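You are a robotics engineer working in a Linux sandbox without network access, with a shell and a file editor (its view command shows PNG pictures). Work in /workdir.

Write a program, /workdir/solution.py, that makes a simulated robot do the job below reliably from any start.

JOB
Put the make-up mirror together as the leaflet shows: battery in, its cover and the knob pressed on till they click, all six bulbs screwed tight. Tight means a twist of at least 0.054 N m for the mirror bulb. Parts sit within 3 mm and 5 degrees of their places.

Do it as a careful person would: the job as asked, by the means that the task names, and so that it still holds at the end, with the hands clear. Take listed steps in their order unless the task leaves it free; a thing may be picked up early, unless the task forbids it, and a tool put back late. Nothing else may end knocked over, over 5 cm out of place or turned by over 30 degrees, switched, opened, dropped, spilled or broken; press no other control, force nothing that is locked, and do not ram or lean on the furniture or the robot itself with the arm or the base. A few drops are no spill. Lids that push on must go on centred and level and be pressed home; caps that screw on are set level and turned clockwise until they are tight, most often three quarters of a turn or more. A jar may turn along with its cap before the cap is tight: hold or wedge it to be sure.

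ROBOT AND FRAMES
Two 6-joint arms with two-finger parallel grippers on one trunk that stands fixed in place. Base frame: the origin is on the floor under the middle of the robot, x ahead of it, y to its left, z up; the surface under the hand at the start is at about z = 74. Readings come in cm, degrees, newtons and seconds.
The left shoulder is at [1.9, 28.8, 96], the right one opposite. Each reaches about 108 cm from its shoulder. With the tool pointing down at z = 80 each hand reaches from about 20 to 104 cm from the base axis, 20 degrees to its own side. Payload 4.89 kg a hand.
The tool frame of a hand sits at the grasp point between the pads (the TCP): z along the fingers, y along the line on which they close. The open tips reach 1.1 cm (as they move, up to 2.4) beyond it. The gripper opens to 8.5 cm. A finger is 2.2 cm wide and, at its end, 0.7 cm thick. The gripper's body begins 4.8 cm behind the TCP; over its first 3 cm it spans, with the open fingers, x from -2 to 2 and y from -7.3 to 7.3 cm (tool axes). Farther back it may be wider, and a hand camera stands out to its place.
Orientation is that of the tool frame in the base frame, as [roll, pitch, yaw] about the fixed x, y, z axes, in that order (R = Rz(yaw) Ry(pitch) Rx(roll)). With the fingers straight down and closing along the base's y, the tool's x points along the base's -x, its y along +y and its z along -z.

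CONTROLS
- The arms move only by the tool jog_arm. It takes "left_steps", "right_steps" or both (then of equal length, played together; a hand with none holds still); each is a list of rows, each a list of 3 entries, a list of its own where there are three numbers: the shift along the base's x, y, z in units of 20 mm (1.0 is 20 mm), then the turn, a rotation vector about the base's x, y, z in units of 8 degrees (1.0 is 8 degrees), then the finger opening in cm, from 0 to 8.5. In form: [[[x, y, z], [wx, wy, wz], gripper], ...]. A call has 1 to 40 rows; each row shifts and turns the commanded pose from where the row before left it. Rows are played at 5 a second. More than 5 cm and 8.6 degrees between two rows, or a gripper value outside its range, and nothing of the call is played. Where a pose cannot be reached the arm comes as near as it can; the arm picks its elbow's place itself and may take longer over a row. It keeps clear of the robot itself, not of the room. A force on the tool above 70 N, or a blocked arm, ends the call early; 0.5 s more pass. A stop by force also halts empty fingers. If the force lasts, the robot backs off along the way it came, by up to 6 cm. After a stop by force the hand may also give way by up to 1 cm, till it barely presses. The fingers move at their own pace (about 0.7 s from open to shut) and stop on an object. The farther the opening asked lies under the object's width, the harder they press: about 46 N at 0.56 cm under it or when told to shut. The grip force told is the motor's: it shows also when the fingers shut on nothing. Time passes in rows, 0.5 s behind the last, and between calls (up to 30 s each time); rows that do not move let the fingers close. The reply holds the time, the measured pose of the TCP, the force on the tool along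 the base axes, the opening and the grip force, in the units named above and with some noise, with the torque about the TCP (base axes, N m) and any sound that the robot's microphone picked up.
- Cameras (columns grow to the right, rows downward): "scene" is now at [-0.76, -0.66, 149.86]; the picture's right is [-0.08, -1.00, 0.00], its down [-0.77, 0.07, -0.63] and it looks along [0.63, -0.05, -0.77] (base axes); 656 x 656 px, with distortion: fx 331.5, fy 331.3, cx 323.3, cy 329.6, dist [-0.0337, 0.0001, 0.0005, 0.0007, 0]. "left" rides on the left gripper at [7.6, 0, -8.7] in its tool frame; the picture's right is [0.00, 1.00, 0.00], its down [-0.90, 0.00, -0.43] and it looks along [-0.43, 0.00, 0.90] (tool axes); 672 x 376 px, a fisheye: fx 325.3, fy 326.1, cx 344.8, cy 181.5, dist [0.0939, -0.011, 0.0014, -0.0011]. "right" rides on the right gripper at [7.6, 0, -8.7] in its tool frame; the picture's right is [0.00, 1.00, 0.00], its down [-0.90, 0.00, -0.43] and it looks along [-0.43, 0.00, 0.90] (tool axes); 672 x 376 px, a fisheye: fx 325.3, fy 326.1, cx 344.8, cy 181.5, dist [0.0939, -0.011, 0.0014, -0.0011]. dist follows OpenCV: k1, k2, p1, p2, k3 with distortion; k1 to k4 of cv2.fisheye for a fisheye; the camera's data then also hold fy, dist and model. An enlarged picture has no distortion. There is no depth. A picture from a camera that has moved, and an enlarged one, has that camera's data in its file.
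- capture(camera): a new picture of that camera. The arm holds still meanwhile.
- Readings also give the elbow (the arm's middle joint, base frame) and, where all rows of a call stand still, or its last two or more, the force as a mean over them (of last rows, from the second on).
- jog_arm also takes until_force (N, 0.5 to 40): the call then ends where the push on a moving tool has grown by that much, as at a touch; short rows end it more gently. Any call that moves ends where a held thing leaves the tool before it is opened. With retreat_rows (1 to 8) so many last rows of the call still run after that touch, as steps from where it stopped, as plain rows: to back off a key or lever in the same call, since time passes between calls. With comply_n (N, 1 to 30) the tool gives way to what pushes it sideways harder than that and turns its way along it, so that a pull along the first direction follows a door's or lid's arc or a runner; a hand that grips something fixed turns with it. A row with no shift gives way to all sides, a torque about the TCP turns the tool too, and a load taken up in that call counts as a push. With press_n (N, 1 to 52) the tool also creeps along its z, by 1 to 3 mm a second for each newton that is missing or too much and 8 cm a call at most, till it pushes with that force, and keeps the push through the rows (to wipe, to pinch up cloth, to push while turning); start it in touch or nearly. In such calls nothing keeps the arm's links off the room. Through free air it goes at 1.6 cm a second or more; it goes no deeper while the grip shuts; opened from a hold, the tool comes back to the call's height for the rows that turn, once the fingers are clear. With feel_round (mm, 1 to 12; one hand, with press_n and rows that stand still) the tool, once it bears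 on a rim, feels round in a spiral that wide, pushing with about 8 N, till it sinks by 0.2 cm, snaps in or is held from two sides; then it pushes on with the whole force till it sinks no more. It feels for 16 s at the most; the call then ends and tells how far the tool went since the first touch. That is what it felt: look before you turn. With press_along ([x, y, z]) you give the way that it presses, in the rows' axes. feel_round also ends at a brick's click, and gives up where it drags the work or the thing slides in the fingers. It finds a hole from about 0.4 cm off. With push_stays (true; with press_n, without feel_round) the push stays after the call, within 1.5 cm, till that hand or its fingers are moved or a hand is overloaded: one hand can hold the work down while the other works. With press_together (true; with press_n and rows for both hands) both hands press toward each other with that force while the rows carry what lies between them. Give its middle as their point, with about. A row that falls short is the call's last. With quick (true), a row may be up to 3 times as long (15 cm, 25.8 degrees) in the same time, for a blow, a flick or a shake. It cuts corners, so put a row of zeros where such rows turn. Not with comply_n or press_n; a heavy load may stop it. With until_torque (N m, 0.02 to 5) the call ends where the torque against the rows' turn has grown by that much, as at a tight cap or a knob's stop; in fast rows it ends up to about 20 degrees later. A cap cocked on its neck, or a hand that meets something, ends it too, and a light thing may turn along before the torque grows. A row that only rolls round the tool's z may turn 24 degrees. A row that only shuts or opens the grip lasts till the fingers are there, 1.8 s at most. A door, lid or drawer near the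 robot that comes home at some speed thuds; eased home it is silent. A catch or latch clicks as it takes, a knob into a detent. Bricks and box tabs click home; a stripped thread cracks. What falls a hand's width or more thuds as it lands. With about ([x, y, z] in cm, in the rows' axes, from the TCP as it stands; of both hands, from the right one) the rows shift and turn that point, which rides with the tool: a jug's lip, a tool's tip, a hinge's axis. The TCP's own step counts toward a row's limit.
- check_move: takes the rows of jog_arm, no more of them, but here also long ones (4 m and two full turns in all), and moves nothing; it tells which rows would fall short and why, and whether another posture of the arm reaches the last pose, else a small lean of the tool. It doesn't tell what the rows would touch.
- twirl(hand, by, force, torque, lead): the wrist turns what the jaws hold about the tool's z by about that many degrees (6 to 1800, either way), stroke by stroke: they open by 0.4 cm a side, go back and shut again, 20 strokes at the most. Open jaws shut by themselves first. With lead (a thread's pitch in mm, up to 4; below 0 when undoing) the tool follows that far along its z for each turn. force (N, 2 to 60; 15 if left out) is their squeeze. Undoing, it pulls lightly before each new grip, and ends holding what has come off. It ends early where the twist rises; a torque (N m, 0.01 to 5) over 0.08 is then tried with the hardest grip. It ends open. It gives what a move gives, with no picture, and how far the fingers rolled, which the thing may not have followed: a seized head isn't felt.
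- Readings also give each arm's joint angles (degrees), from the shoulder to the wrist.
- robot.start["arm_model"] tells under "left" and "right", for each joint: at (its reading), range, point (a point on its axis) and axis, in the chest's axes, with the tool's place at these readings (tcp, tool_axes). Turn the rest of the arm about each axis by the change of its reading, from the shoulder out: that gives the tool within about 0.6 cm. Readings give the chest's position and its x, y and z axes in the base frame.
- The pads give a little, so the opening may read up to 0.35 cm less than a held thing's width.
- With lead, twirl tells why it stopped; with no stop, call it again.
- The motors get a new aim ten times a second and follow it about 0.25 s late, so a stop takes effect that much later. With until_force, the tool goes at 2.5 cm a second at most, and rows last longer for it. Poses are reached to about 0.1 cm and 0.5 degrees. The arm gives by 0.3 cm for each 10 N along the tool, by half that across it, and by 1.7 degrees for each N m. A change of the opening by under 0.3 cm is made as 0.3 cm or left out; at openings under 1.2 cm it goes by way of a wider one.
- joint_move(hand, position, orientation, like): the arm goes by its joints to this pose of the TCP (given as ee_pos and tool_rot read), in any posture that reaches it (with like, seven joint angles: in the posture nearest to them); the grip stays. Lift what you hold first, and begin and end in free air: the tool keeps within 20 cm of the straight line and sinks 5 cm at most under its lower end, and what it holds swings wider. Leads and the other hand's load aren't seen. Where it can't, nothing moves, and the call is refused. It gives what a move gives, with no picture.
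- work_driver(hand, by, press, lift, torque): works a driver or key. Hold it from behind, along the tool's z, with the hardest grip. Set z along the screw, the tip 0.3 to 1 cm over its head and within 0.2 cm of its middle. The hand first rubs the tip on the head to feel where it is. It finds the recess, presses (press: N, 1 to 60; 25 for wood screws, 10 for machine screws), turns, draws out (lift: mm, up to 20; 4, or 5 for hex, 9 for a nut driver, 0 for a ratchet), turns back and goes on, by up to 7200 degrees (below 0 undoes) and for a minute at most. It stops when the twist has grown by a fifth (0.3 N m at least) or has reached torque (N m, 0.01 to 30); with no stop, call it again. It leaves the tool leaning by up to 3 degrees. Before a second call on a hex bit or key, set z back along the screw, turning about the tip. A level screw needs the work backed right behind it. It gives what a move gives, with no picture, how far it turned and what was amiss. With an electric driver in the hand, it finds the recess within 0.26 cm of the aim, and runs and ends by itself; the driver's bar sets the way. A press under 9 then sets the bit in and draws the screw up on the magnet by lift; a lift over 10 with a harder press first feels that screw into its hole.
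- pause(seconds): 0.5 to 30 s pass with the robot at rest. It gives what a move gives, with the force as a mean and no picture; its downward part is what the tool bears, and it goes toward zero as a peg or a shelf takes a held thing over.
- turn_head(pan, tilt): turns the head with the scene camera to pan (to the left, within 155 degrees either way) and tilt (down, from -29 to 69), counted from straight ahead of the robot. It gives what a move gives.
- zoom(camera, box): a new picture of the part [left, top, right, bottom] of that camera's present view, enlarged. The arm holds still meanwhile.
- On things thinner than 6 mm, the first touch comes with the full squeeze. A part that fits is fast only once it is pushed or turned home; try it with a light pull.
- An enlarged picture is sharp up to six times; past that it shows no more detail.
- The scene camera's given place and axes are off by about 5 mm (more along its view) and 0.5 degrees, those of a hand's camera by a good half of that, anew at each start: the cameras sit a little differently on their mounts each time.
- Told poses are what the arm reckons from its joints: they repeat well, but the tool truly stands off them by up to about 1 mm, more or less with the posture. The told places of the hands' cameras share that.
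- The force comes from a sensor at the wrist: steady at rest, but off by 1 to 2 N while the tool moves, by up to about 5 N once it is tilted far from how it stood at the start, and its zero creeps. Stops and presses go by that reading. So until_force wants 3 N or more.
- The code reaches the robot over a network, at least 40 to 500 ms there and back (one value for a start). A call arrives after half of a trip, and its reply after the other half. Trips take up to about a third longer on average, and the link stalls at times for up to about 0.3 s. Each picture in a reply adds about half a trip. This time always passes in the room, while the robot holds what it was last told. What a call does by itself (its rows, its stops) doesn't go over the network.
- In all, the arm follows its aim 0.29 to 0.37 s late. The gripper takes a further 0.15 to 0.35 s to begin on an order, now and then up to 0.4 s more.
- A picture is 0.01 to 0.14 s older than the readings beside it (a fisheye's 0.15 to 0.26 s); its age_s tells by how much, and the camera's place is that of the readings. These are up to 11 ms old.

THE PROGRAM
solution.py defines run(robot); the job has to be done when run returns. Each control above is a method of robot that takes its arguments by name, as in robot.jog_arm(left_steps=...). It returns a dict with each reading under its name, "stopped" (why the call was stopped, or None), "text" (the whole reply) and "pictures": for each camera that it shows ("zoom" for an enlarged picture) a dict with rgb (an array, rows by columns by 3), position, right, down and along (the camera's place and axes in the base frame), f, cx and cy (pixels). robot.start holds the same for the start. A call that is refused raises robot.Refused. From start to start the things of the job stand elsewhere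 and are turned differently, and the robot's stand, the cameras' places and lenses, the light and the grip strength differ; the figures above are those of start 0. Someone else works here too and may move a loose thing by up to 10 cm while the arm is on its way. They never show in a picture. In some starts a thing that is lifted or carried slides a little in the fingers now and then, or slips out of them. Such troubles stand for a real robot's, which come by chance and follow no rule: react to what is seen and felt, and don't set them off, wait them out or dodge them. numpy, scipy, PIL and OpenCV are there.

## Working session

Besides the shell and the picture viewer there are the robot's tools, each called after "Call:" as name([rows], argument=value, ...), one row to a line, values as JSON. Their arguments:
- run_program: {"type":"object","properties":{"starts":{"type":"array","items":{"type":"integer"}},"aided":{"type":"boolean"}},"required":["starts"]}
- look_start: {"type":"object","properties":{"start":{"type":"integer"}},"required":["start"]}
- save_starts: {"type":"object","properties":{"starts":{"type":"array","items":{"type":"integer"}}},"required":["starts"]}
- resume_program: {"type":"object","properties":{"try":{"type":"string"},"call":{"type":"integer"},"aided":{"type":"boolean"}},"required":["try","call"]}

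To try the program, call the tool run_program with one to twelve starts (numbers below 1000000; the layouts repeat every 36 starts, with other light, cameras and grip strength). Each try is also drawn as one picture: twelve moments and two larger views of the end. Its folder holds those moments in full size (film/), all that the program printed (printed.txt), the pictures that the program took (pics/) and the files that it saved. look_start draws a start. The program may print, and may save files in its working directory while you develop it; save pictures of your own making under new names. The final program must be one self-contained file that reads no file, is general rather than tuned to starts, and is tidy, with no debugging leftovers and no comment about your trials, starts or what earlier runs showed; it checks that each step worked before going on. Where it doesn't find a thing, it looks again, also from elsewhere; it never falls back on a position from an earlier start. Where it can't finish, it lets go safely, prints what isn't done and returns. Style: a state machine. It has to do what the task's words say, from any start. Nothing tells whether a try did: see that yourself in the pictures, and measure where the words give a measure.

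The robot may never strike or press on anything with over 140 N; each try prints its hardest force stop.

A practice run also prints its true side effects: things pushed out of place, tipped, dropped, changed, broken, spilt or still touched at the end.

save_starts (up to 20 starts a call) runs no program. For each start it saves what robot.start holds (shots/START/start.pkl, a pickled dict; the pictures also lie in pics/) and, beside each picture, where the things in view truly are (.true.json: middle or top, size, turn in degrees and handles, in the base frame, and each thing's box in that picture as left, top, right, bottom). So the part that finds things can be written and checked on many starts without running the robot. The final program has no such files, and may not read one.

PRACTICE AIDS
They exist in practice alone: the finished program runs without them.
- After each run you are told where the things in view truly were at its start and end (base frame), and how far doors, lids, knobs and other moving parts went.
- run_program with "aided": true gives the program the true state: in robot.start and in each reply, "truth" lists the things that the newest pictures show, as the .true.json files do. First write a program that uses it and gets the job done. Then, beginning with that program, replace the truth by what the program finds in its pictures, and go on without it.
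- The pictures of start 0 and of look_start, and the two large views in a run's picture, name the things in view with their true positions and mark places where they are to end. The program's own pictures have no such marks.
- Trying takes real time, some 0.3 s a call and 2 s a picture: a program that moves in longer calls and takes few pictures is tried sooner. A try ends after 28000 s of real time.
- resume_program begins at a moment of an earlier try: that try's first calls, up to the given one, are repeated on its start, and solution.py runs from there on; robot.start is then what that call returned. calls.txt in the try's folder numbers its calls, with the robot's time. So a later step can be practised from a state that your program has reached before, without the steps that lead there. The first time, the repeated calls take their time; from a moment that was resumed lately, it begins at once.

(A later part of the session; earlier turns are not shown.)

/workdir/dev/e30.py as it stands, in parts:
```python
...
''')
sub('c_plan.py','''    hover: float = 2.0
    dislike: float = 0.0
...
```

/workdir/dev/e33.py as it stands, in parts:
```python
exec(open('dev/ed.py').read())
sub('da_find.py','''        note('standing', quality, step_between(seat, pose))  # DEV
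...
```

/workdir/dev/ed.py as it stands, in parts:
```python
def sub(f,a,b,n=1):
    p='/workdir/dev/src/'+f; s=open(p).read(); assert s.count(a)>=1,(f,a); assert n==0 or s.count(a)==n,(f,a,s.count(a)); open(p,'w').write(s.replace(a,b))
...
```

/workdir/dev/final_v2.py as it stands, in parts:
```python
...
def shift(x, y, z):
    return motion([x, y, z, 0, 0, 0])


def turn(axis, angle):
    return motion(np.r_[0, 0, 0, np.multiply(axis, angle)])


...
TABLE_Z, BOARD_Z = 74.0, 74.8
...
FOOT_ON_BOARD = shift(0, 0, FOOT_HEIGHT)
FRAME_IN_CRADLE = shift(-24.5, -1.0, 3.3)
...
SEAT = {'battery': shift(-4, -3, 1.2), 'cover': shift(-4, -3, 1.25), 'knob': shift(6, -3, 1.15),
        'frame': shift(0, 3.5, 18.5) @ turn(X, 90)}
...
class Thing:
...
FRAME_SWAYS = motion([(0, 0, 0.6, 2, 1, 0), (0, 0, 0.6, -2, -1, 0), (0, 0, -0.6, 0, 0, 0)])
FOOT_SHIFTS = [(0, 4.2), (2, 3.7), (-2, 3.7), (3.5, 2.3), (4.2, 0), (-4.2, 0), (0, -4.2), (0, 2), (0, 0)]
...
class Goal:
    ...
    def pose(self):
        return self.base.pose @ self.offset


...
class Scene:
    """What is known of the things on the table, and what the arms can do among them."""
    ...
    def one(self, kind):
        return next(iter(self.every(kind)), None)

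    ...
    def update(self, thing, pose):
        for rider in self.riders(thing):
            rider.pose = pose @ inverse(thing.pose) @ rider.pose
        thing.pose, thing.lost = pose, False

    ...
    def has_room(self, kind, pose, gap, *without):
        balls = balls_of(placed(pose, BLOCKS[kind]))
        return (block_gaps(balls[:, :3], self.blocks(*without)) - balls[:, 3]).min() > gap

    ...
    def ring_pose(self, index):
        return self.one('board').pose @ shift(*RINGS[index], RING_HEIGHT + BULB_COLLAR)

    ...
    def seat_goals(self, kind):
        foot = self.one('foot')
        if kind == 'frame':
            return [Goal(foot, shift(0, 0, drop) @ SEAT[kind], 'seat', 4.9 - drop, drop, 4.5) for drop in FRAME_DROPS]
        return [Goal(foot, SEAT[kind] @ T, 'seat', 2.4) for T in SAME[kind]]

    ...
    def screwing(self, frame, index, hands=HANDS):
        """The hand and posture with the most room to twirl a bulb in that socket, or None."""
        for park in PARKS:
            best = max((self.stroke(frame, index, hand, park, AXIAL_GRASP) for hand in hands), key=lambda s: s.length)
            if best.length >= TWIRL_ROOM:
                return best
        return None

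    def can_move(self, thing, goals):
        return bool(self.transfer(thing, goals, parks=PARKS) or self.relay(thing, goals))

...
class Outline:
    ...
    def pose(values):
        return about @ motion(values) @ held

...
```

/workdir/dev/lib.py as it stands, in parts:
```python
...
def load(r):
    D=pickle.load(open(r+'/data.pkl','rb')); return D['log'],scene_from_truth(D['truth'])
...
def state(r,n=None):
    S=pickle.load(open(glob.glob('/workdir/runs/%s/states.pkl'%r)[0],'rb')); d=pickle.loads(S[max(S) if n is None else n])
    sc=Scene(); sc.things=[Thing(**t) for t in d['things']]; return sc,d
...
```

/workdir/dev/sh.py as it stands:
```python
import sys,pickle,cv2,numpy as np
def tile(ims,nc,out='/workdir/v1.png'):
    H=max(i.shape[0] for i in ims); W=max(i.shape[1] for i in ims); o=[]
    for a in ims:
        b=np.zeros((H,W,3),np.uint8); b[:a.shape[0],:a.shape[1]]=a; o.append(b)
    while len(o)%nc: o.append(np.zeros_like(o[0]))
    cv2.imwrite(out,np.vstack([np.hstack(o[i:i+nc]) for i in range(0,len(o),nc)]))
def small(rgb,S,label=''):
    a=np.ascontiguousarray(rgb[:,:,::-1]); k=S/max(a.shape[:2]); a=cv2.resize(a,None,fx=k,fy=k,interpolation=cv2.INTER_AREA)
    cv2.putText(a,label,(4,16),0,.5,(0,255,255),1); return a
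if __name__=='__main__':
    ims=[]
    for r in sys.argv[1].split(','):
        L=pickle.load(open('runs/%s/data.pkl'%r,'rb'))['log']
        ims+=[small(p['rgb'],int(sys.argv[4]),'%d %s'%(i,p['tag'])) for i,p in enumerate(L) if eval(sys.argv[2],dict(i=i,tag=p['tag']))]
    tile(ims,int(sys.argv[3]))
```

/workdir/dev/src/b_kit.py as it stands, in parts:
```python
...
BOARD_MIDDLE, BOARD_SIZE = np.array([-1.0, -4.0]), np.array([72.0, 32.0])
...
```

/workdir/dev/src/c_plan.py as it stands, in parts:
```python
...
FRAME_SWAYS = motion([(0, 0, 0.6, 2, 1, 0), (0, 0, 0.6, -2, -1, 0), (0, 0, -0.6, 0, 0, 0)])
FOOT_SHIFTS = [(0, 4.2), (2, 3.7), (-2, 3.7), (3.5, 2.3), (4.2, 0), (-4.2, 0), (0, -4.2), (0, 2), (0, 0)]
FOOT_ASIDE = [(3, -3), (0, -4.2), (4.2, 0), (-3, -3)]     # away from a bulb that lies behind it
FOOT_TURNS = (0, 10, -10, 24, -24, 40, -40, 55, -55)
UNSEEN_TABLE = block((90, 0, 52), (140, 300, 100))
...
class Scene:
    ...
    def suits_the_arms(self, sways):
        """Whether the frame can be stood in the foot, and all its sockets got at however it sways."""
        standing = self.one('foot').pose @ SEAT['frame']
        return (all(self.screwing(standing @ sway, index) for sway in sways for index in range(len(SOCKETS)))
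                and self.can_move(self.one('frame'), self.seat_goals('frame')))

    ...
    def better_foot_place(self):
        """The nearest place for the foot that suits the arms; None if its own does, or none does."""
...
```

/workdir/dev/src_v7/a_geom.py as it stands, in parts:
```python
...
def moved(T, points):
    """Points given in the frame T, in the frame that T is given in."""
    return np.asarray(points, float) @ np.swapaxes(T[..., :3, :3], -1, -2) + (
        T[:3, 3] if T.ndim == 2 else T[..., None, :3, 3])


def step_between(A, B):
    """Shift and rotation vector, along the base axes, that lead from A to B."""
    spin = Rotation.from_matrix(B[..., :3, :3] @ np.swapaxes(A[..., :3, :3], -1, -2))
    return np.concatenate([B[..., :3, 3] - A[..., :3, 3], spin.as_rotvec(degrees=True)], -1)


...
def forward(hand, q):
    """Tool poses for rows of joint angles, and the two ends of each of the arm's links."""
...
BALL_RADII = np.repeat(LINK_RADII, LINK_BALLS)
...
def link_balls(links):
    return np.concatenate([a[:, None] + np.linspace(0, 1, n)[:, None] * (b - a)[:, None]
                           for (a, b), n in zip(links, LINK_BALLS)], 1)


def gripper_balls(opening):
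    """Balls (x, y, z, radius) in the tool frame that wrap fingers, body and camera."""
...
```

```bash
cd /workdir && grep -n " c4[0-9] " runs/036_start35/notes.txt | sed 's/np.float64//g' | cut -c1-190; cat > /tmp/t5.py <<'EOF'
exec(open('/workdir/dev/lib.py').read())
for n in range(41,50):
    sc,d=state('036_start35',n); q=d['q']['left']; T,links=forward('left',q); arm=link_balls(links)[0]; g=gripper_balls(d['jaws']['left']); balls=np.vstack([arm,moved(T[0],g[:,:3])]); r=np.r_[BALL_RADII,g[:,3]]
    gap=np.linalg.norm(balls-(48.1,24.0,76.5),axis=1)-r-1.7
    print(n,q,T[0,:3,3],'gap to the bulb %.1f'%gap.min(),'ball',gap.argmin(),balls[gap.argmin()])
EOF
python /tmp/t5.py
```

```text
42:85 c40 TEXT 6.22 times; it has an f, cx and cy of its own
43:85 c40 recognise bulb 0.77 [34.55 64.23 76.37]@-85 |bul err [-0.08 0.01 -0.13] tilt 90/89 #15
44:85 c40 things |foo err [0.01 0.06 -0.00] tilt 0/0 |fra err [0.03 0.07 -0.00] tilt 0/0 |bat err [-0.06 0.01 0.00] tilt 0/0 |bul err [0.00 0.11 0.06] tilt 90/94 |bul err [-0.11 0.12 -0.04] 
45:85 c40 take battery left 0.64 0.40 1.00 -20.00 seat
46:91 c41 trace jog_arm [33.46 72.06 99.67]@-0 [(47.4, 24.1, 76.5), (53.7, 25.5, 76.6)]
47:99 c42 trace jog_arm [35.01 42.49 83.76]@124 [(47.4, 24.1, 76.5), (53.7, 25.5, 76.6)]
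48:101 c43 trace jog_arm [35.01 42.48 83.77]@124 [(47.4, 24.1, 76.5), (53.7, 25.5, 76.6)]
49:101 c44 TEXT 2.97 times; it has an f, cx and cy of its own
50:101 c44 again battery 0.92 [0.12 0.03 0.00 0.00 0.00 0.41] |bat err [0.06 0.05 0.00] tilt 0/0 #16
51:104 c45 trace jog_arm [34.80 42.99 80.82]@125 [(47.4, 24.1, 76.5), (53.7, 25.5, 76.6)]
52:108 c46 trace jog_arm [34.55 43.40 78.40]@125 [(47.4, 24.1, 76.5), (53.7, 25.5, 76.6)]
53:110 c47 trace jog_arm [34.54 43.39 78.41]@124 [(47.4, 24.1, 76.5), (53.7, 25.5, 76.6)]
54:110 c47 gripped battery 3.19 38.60 [0.30 0.60 -0.30]
55:113 c48 trace jog_arm [34.55 43.42 80.89]@124 [(41.1, 0.6, 75.7), (53.7, 25.5, 76.6)]
56:117 c49 HEARD heard: thud, thud, thud
57:117 c49 trace jog_arm [46.49 61.53 82.60]@90 [(100.0, -2.0, 1.5), (53.7, 25.5, 76.6)]
41 [-83.3 -19.6 132.2 115.6  64.6  97. ] [33.48 72.06 99.67] gap to the bulb 28.9 ball 5 [21.69 40.16 96.  ]
42 [-18.2  -8.2 148.1 136.3 101.4 -73.9] [34.99 42.46 83.78] gap to the bulb 19.1 ball 54 [39.27 37.98 91.88]
43 [-18.2  -8.2 148.1 136.3 101.4 -73.8] [34.99 42.46 83.78] gap to the bulb 19.1 ball 54 [39.27 37.98 91.88]
44 [-18.2  -8.2 148.1 136.3 101.4 -73.8] [34.99 42.46 83.78] gap to the bulb 19.1 ball 54 [39.27 37.98 91.88]
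45 [-19.2  -2.2 150.8 145.4 101.6 -74.4] [34.73 42.97 80.78] gap to the bulb 17.6 ball 54 [39.02 38.49 88.88]
46 [-20.2   3.5 152.6 153.2 101.6 -75.3] [34.53 43.41 78.4 ] gap to the bulb 16.7 ball 54 [38.81 38.93 86.51]
47 [-20.2   3.5 152.6 153.1 101.7 -75.5] [34.48 43.43 78.39] gap to the bulb 16.7 ball 54 [38.77 38.94 86.49]
48 [-20.2  -2.8 151.2 145.5 101.6 -75.5] [34.52 43.4  80.88] gap to the bulb 18.1 ball 54 [38.79 38.92 88.99]
49 [ -37.9   12.3  133.7  153.3   99.3 -128.6] [46.49 61.5  82.61] gap to the bulb 30.5 ball 5 [15.71 29.53 96.  ]
```

```bash
cd /workdir && cat > solution.py <<'EOF'
def run(robot):
    before = None
    for _ in range(16):
        heard = [l for l in robot.pause(seconds=15)['text'].splitlines() if l.startswith('heard')]
        r = robot.capture(camera='scene')
        now = [(tuple(t['centre']), t.get('turn')) for t in r.get('truth') or [] if t['name'] == 'mirror bulb' and t['centre'][1] < 28 and t['centre'][0] > 40 and abs(t['centre'][0] - 65.5) > 1]
        if heard or now != before:
            print(round(r['clock']), heard, now)
        before = now
EOF
```

```text
(no output)
```

Call:
run_program(starts=[35,71], aided=true)

```text
start 35: the program crashed; ended at 16 s after 2 calls; force stops 0; side effects: none; picture: runs/037_start35/film.png
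truly, at the start (base frame, cm): mirror battery middle [34.2, 43.8, 75.8], turned -56.0 degrees; mirror frame middle [45.0, 82.5, 78.7], turned -90.0 degrees; battery cover middle [31.1, 29.7, 76.0], turned 10.0 degrees; dimmer knob middle [41.6, 39.0, 75.6], turned 35.0 degrees; mirror bulb middle [35.5, 64.3, 76.5], turned 30.0 degrees; mirror bulb middle [65.5, 22.3, 75.7], turned -41.0 degrees; mirror bulb middle [32.1, 15.9, 75.7], turned 34.0 degrees; mirror bulb middle [62.5, 54.7, 75.7], turned -73.0 degrees; mirror bulb middle [47.4, 24.1, 76.5], turned 138.0 degrees; mirror bulb middle [53.7, 25.5, 76.6], turned -124.0 degrees; mirror foot middle [49.5, 58.0, 77.4], turned -90.0 degrees; mirror parts board middle [45.5, 59.0, 76.0], turned -90.0 degrees
truly, at the end (base frame, cm): mirror battery middle [34.2, 43.8, 75.8], turned -56.0 degrees; mirror frame middle [45.0, 82.5, 78.7], turned -90.0 degrees; battery cover middle [31.1, 29.7, 76.0], turned 10.0 degrees; dimmer knob middle [41.6, 39.0, 75.6], turned 35.0 degrees; mirror bulb middle [35.5, 64.3, 76.5], turned 30.0 degrees; mirror bulb middle [65.5, 22.3, 75.7], turned -41.0 degrees; mirror bulb middle [32.1, 15.9, 75.7], turned 34.0 degrees; mirror bulb middle [62.5, 54.7, 75.7], turned -73.0 degrees; mirror bulb middle [47.4, 24.1, 76.5], turned 138.0 degrees; mirror bulb middle [53.7, 25.5, 76.6], turned -124.0 degrees; mirror foot middle [49.5, 58.0, 77.4], turned -90.0 degrees; mirror parts board middle [45.5, 59.0, 76.0], turned -90.0 degrees
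Traceback (most recent call last):
  File "solution.py", line 8, in run
    print(round(r['clock']), heard, now)
                ~^^^^^^^^^
KeyError: 'clock'

start 71: the program crashed; ended at 16 s after 2 calls; force stops 0; side effects: none; picture: runs/037_start71/film.png
truly, at the start (base frame, cm): mirror battery middle [34.2, 43.8, 75.8], turned -56.0 degrees; mirror frame middle [45.0, 82.5, 78.7], turned -90.0 degrees; battery cover middle [31.1, 29.7, 76.0], turned 10.0 degrees; dimmer knob middle [41.6, 39.0, 75.6], turned 35.0 degrees; mirror bulb middle [35.5, 64.3, 76.5], turned 30.0 degrees; mirror bulb middle [65.5, 22.3, 75.7], turned -41.0 degrees; mirror bulb middle [32.1, 15.9, 75.7], turned 34.0 degrees; mirror bulb middle [62.5, 54.7, 75.7], turned -73.0 degrees; mirror bulb middle [47.4, 24.2, 76.5], turned 138.0 degrees; mirror bulb middle [53.7, 25.5, 76.6], turned -124.0 degrees; mirror foot middle [49.5, 58.0, 77.4], turned -90.0 degrees; mirror parts board middle [45.5, 59.0, 76.0], turned -90.0 degrees; mirror leaflet middle [75.4, 59.0, 87.3], turned -90.0 degrees
truly, at the end (base frame, cm): mirror battery middle [34.2, 43.8, 75.8], turned -56.0 degrees; mirror frame middle [45.0, 82.5, 78.7], turned -90.0 degrees; battery cover middle [31.1, 29.7, 76.0], turned 10.0 degrees; dimmer knob middle [41.6, 39.0, 75.6], turned 35.0 degrees; mirror bulb middle [35.5, 64.3, 76.5], turned 30.0 degrees; mirror bulb middle [65.5, 22.3, 75.7], turned -41.0 degrees; mirror bulb middle [32.1, 15.9, 75.7], turned 34.0 degrees; mirror bulb middle [62.5, 54.7, 75.7], turned -73.0 degrees; mirror bulb middle [47.4, 24.2, 76.5], turned 138.0 degrees; mirror bulb middle [53.7, 25.5, 76.6], turned -124.0 degrees; mirror foot middle [49.5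, 58.0, 77.4], turned -90.0 degrees; mirror parts board middle [45.5, 59.0, 76.0], turned -90.0 degrees; mirror leaflet middle [75.4, 59.0, 87.3], turned -90.0 degrees
Traceback (most recent call last):
  File "solution.py", line 8, in run
    print(round(r['clock']), heard, now)
                ~^^^^^^^^^
KeyError: 'clock'
```

```bash
cd /workdir && cp dev/final_v2.py solution.py && cat > /tmp/t6.py <<'EOF'
exec(open('/workdir/dev/lib.py').read())
sc,d=state('036_start35')
import copy
def scene_at(x,y):
    s=Scene(); b=shift(x,y,BOARD_Z)@turn(Z,-90)
    return s,b
for (x,y,lx,ly,lyaw) in [(49.5,53.0,75.8,52.0,-91)]:
    s=Scene(); b=shift(x,y,BOARD_Z)@turn(Z,-90); foot=b@FOOT_ON_BOARD
    s.things=[Thing('board',b),Thing('foot',foot),Thing('frame',b@FRAME_IN_CRADLE),Thing('leaflet',shift(lx,ly,TABLE_Z)@turn(Z,lyaw))]
    s.things+=[Thing(k,foot@SEAT[k],'seat',True) for k in ('battery','cover','knob')]+[Thing('bulb',s.ring_pose(i),('ring',i)) for i in range(6)]
    for a in (0,10,-10,17,-17,24,-24,28,-28,40,-40):
        row=[]
        for (u,v) in FOOT_SHIFTS:
            t=copy.deepcopy(s); t.update(t.one('foot'),foot@shift(u,v,0)@turn(Z,a)); st=t.one('foot').pose@SEAT['frame']
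            n=sum(bool(t.screwing(st,i)) for i in range(6))
            tag='%d'%n
            if n==6: tag+='m' if t.can_move(t.one('frame'),t.seat_goals('frame')) else '-'; tag+='S' if all(t.screwing(st@w,i) for w in FRAME_SWAYS for i in range(6)) else '-'
            row.append(tag.ljust(4))
        print(a,' '.join(row),flush=True)
EOF
time python /tmp/t6.py
```

```text
0 4    4    4    2    0    0    0    3    0   
10 5    4    4    2    2    3    0    2    2   
-10 5    4    2    0    0    0    0    0    0   
17 5    4    5    3    2    2    1    4    1   
-17 0    0    0    0    0    0    3    0    0   
24 4    3    4    3    3    2    2    3    3   
-24 0    0    0    0    0    6mS  3    0    2   
28 4    3    4    3    3    3    2    3    3   
-28 0    0    3    0    1    6mS  3    3    6mS 
40 6m-  5    5    4    3    3    3    3    3   
-40 6mS  6mS  6mS  6mS  6mS  6mS  5    6mS  6mS 
real	0m26.609s
user	0m24.033s
sys	0m2.510s
```

```bash
cd /workdir && cat > solution.py <<'EOF'
def run(robot):
    before = None
    for _ in range(16):
        p = robot.pause(seconds=15)
        heard = [l for l in p['text'].splitlines() if l.startswith('heard')]
        r = robot.capture(camera='scene')
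        now = [tuple(t['centre']) for t in r.get('truth') or [] if t['name'] == 'mirror bulb' and t['centre'][1] < 28 and t['centre'][0] > 40 and abs(t['centre'][0] - 65.5) > 1]
        if heard or now != before:
            print(round(p['clock']), heard, now)
        before = now
EOF
```

```text
(no output)
```

Call:
run_program(starts=[35], aided=true)

```text
start 35: the program ran to its end; ended at 257 s after 32 calls; force stops 0; side effects: none; picture: runs/038_start35/film.png
truly, at the start (base frame, cm): mirror battery middle [34.2, 43.8, 75.8], turned -56.0 degrees; mirror frame middle [45.0, 82.5, 78.7], turned -90.0 degrees; battery cover middle [31.1, 29.7, 76.0], turned 10.0 degrees; dimmer knob middle [41.6, 39.0, 75.6], turned 35.0 degrees; mirror bulb middle [35.5, 64.3, 76.5], turned 30.0 degrees; mirror bulb middle [65.5, 22.3, 75.7], turned -41.0 degrees; mirror bulb middle [32.1, 15.9, 75.7], turned 34.0 degrees; mirror bulb middle [62.5, 54.7, 75.7], turned -73.0 degrees; mirror bulb middle [47.4, 24.1, 76.5], turned 138.0 degrees; mirror bulb middle [53.7, 25.5, 76.6], turned -124.0 degrees; mirror foot middle [49.5, 58.0, 77.4], turned -90.0 degrees; mirror parts board middle [45.5, 59.0, 76.0], turned -90.0 degrees
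truly, at the end (base frame, cm): mirror battery middle [34.2, 43.8, 75.8], turned -56.0 degrees; mirror frame middle [45.0, 82.5, 78.7], turned -90.0 degrees; battery cover middle [31.1, 29.7, 76.0], turned 10.0 degrees; dimmer knob middle [41.6, 39.0, 75.6], turned 35.0 degrees; mirror bulb middle [35.5, 64.3, 76.5], turned 30.0 degrees; mirror bulb middle [65.5, 22.3, 75.7], turned -41.0 degrees; mirror bulb middle [32.1, 15.9, 75.7], turned 34.0 degrees; mirror bulb middle [62.5, 54.7, 75.7], turned -73.0 degrees; mirror bulb middle [47.4, 24.1, 76.5], turned 138.0 degrees; mirror bulb middle [53.7, 25.5, 76.6], turned -124.0 degrees; mirror foot middle [49.5, 58.0, 77.4], turned -90.0 degrees; mirror parts board middle [45.5, 59.0, 76.0], turned -90.0 degrees
16 [] [(47.4, 24.1, 76.5), (53.7, 25.5, 76.6)]
```

```bash
cd /workdir && cp dev/final_v2.py solution.py && cat > /tmp/t7.py <<'EOF'
exec(open('/workdir/dev/lib.py').read())
import copy
def make(x,y,yaw,l):
    s=Scene(); b=shift(x,y,BOARD_Z)@turn(Z,yaw); foot=b@FOOT_ON_BOARD
    s.things=[Thing('board',b),Thing('foot',foot),Thing('frame',b@FRAME_IN_CRADLE),Thing('leaflet',shift(l[0],l[1],TABLE_Z)@turn(Z,l[2]))]
    s.things+=[Thing(k,foot@SEAT[k],'seat',True) for k in ('battery','cover','knob')]+[Thing('bulb',s.ring_pose(i),('ring',i)) for i in range(6)]
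    return s,foot
if __name__=='__main__':
  s,foot=make(49.5,53,-90,(75.8,52.0,-91))
  for a in (-20,-24,-26,-27,-28):
    print(a)
    for v in (4,3,2,1,0,-1,-2,-3,-4):
        row=[]
        for u in range(-4,5):
            if np.hypot(u,v)>4.3: row.append('    '); continue
            P=foot@shift(u,v,0)@turn(Z,a); t=copy.deepcopy(s); t.update(t.one('foot'),P); st=P@SEAT['frame']
            room=s.has_room('foot',shift(0,0,.8)@P,.2,s.one('foot'))
            ok=room and all(t.screwing(st,i) for i in range(6))
            tag='x' if not room else '.' if not ok else '6'+('m' if t.can_move(t.one('frame'),t.seat_goals('frame')) else '-')+('S' if all(t.screwing(st@w,i) for w in FRAME_SWAYS for i in range(6)) else '-')
            row.append(tag.ljust(4))
        print('  %2d'%v,''.join(row),flush=True)
EOF
time python /tmp/t7.py
```

```text
-20
   4             .   .   .               
   3     x   x   .   .   .   .   x       
   2     x   x   .   .   .   .   .       
   1 x   x   x   .   .   .   .   .   .   
   0 x   x   x   .   .   .   .   .   .   
  -1 x   x   x   .   .   .   .   .   x   
  -2     x   x   .   .   .   .   .       
  -3     x   x   .   .   .   .   .       
  -4             .   .   .               
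-24
   4             .   .   .               
   3     x   x   .   .   .   .   .       
   2     x   x   .   .   .   .   .       
   1 x   x   x   .   .   .   .   .   .   
   0 x   x   x   .   .   .   .   .   x   
  -1 x   x   x   .   .   .   .   .   x   
  -2     x   x   .   .   .   .   .       
  -3     x   x   .   .   .   .   x       
  -4             .   .   .               
-26
   4             .   .   .               
   3     x   x   .   .   .   .   .       
   2     x   x   .   .   .   .   .       
   1 x   x   x   .   .   .   .   .   .   
   0 x   x   x   6mS 6m- .   .   .   x   
  -1 x   x   x   6m- .   .   .   .   x   
  -2     x   x   .   .   .   .   x       
  -3     x   x   .   .   .   .   x       
  -4             .   .   .               
-27
   4             .   .   .               
   3     x   x   .   .   .   .   .       
   2     x   x   .   .   .   .   .       
   1 x   x   x   6m- .   .   .   .   .   
   0 x   x   x   6mS 6m- .   .   .   x   
  -1 x   x   x   6m- .   .   .   .   x   
  -2     x   x   .   .   .   .   x       
  -3     x   x   .   .   .   .   x       
  -4             .   .   .               
-28
   4             .   .   .               
   3     x   x   .   .   .   .   .       
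   2     x   x   .   .   .   .   .       
   1 x   x   x   6mS 6m- .   .   .   .   
   0 x   x   x   6mS 6mS 6m- .   .   x   
  -1 x   x   x   6mS 6m- .   .   .   x   
  -2     x   x   .   .   .   .   x       
  -3     x   x   .   .   .   .   x       
  -4             .   .   .               
real	0m17.927s
user	0m15.953s
sys	0m2.013s
```

Call:
save_starts(starts=[20,21,22,23,24,25,26,27,28,29,30,31,32,33,34,35])

```text
shots/20: start.pkl, pics/000_scene.true.json, pics/000_right.true.json, pics/000_left.true.json
shots/21: start.pkl, pics/000_scene.true.json, pics/000_right.true.json, pics/000_left.true.json
shots/22: start.pkl, pics/000_scene.true.json, pics/000_right.true.json, pics/000_left.true.json
shots/23: start.pkl, pics/000_scene.true.json, pics/000_right.true.json, pics/000_left.true.json
shots/24: start.pkl, pics/000_scene.true.json, pics/000_right.true.json, pics/000_left.true.json
shots/25: start.pkl, pics/000_scene.true.json, pics/000_right.true.json, pics/000_left.true.json
shots/26: start.pkl, pics/000_scene.true.json, pics/000_right.true.json, pics/000_left.true.json
shots/27: start.pkl, pics/000_scene.true.json, pics/000_right.true.json, pics/000_left.true.json
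shots/28: start.pkl, pics/000_scene.true.json, pics/000_right.true.json, pics/000_left.true.json
shots/29: start.pkl, pics/000_scene.true.json, pics/000_right.true.json, pics/000_left.true.json
shots/30: start.pkl, pics/000_scene.true.json, pics/000_right.true.json, pics/000_left.true.json
shots/31: start.pkl, pics/000_scene.true.json, pics/000_right.true.json, pics/000_left.true.json
shots/32: start.pkl, pics/000_scene.true.json, pics/000_right.true.json, pics/000_left.true.json
shots/33: start.pkl, pics/000_scene.true.json, pics/000_right.true.json, pics/000_left.true.json
shots/34: start.pkl, pics/000_scene.true.json, pics/000_right.true.json, pics/000_left.true.json
shots/35: start.pkl, pics/000_scene.true.json, pics/000_right.true.json, pics/000_left.true.json
```

```bash
cd /workdir && cat > /tmp/e5.py <<'EOF'
exec(open('dev/ed.py').read())
sub('c_plan.py', "(0, -4.2), (0, 2), (0, 0)]", "(0, -4.2), (0, 2), (-1, 0), (0, 0)]")
sub('c_plan.py', "FOOT_TURNS = (0, 10, -10, 24, -24, 40, -40, 55, -55)", "FOOT_TURNS = (0, 10, -10, 24, -24, 28, -28, 40, -40, 55, -55)")
EOF
python /tmp/e5.py; cat > /tmp/t8.py <<'EOF'
exec(open('/tmp/t7.py').read().split("if __name__")[0])
import json
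for n in range(36):
    T={}
    for f in glob.glob('/workdir/shots/%d/**/*.true.json'%n,recursive=True):
        j=json.load(open(f)); j=j if isinstance(j,list) else j.get('things',j)
        for t in j: T[t['name']]=t
    fr=T.get('mirror frame'); bo=T.get('mirror parts board'); key=[k for k in (bo or fr) if 'turn' in k or 'yaw' in k][0]
    yaw=(bo or fr)[key]; R=turn(Z,yaw)[:2,:2]
    o=np.array(bo['centre'][:2])-R@BOARD_MIDDLE if bo else np.array(fr['centre'][:2])-R@(-24.5,-4.5)
    le=T.get('mirror leaflet'); l=(*le['centre'][:2],le[key]) if le else (*(o+R@(-1,26)),yaw)
    s,foot=make(*o,yaw,l); t=time.time(); g=s.better_foot_place()
    print(n,o,round(yaw),'leaflet' if le else '-',None if g is None else step_between(FOOT_ON_BOARD,g.offset)[[0,1,5]],'suits' if g or s.suits_the_arms([np.eye(4)]) else 'NO','%.0fs'%(time.time()-t),flush=True)
EOF
python /tmp/t8.py
```

```text
0 [79.52  2.46] -135 leaflet None suits 1s
1 [90.12 13.06] -135 - None suits 1s
2 [49.5 13. ] -90 leaflet None suits 1s
3 [83.12 20.16] -135 - None suits 1s
4 [83.12 13.06] -135 - None suits 1s
5 [83.12  5.96] -135 leaflet None suits 1s
6 [44.5 18. ] -90 leaflet [2.  3.7 0. ] suits 1s
7 [83.06 13.09] -135 - None suits 1s
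8 [79.52  9.56] -135 - None suits 1s
9 [54.5 18. ] -90 leaflet None suits 1s
10 [83.12  5.96] -135 - None suits 1s
11 [54.5 53. ] -90 - [0.  4.2 0. ] suits 1s
12 [83.12  5.96] -135 - None suits 1s
13 [49.5 58. ] -90 leaflet [ -1.   0. -24.] suits 2s
14 [49.5 58. ] -90 leaflet [ -1.   0. -24.] suits 2s
15 [90.12 13.06] -135 - None suits 1s
16 [79.52  2.46] -135 leaflet None suits 1s
17 [44.5 18. ] -90 leaflet [2.  3.7 0. ] suits 1s
18 [83.12 13.06] -135 - None suits 1s
19 [83.12 -1.04] -135 leaflet None suits 1s
20 [83.12 13.06] -135 - None suits 1s
21 [86.62  2.46] -135 - None suits 1s
22 [49.5 58. ] -90 - [ -1.   0. -24.] suits 2s
23 [49.5 58. ] -90 - [ -1.   0. -24.] suits 2s
24 [44.5 18. ] -90 leaflet [2.  3.7 0. ] suits 1s
25 [79.52  9.56] -135 - None suits 1s
26 [79.52  9.56] -135 - None suits 1s
27 [83.06 -1.11] -135 - None suits 1s
28 [44.5 18. ] -90 leaflet [2.  3.7 0. ] suits 1s
29 [54.5 18. ] -90 leaflet None suits 1s
30 [54.5 18. ] -90 leaflet None suits 1s
31 [93.66  9.49] -135 - None suits 1s
32 [49.5 58. ] -90 - [ -1.   0. -24.] suits 2s
33 [49.5 53. ] -90 leaflet [ -1.   0. -28.] suits 3s
34 [83.12 13.06] -135 leaflet None suits 1s
35 [49.5 58. ] -90 - [ -1.   0. -24.] suits 2s
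```

```bash
cd /workdir && python - <<'EOF'
exec(open('dev/ed.py').read())
sub('c_plan.py', "(0, 2), (-1, 0), (0, 0)]", "(0, 2), (0, 0), (-1, 0)]")
EOF
dev/build.sh final && cp solution.py dev/final_v3.py && md5sum solution.py && diff dev/final_v2.py solution.py; awk 'length>120' solution.py
```

```text
2327 solution.py
901404ea51d96d58226de8dc599dd746  solution.py
548c548
< FOOT_SHIFTS = [(0, 4.2), (2, 3.7), (-2, 3.7), (3.5, 2.3), (4.2, 0), (-4.2, 0), (0, -4.2), (0, 2), (0, 0)]
---
> FOOT_SHIFTS = [(0, 4.2), (2, 3.7), (-2, 3.7), (3.5, 2.3), (4.2, 0), (-4.2, 0), (0, -4.2), (0, 2), (0, 0), (-1, 0)]
550c550
< FOOT_TURNS = (0, 10, -10, 24, -24, 40, -40, 55, -55)
---
> FOOT_TURNS = (0, 10, -10, 24, -24, 28, -28, 40, -40, 55, -55)
```

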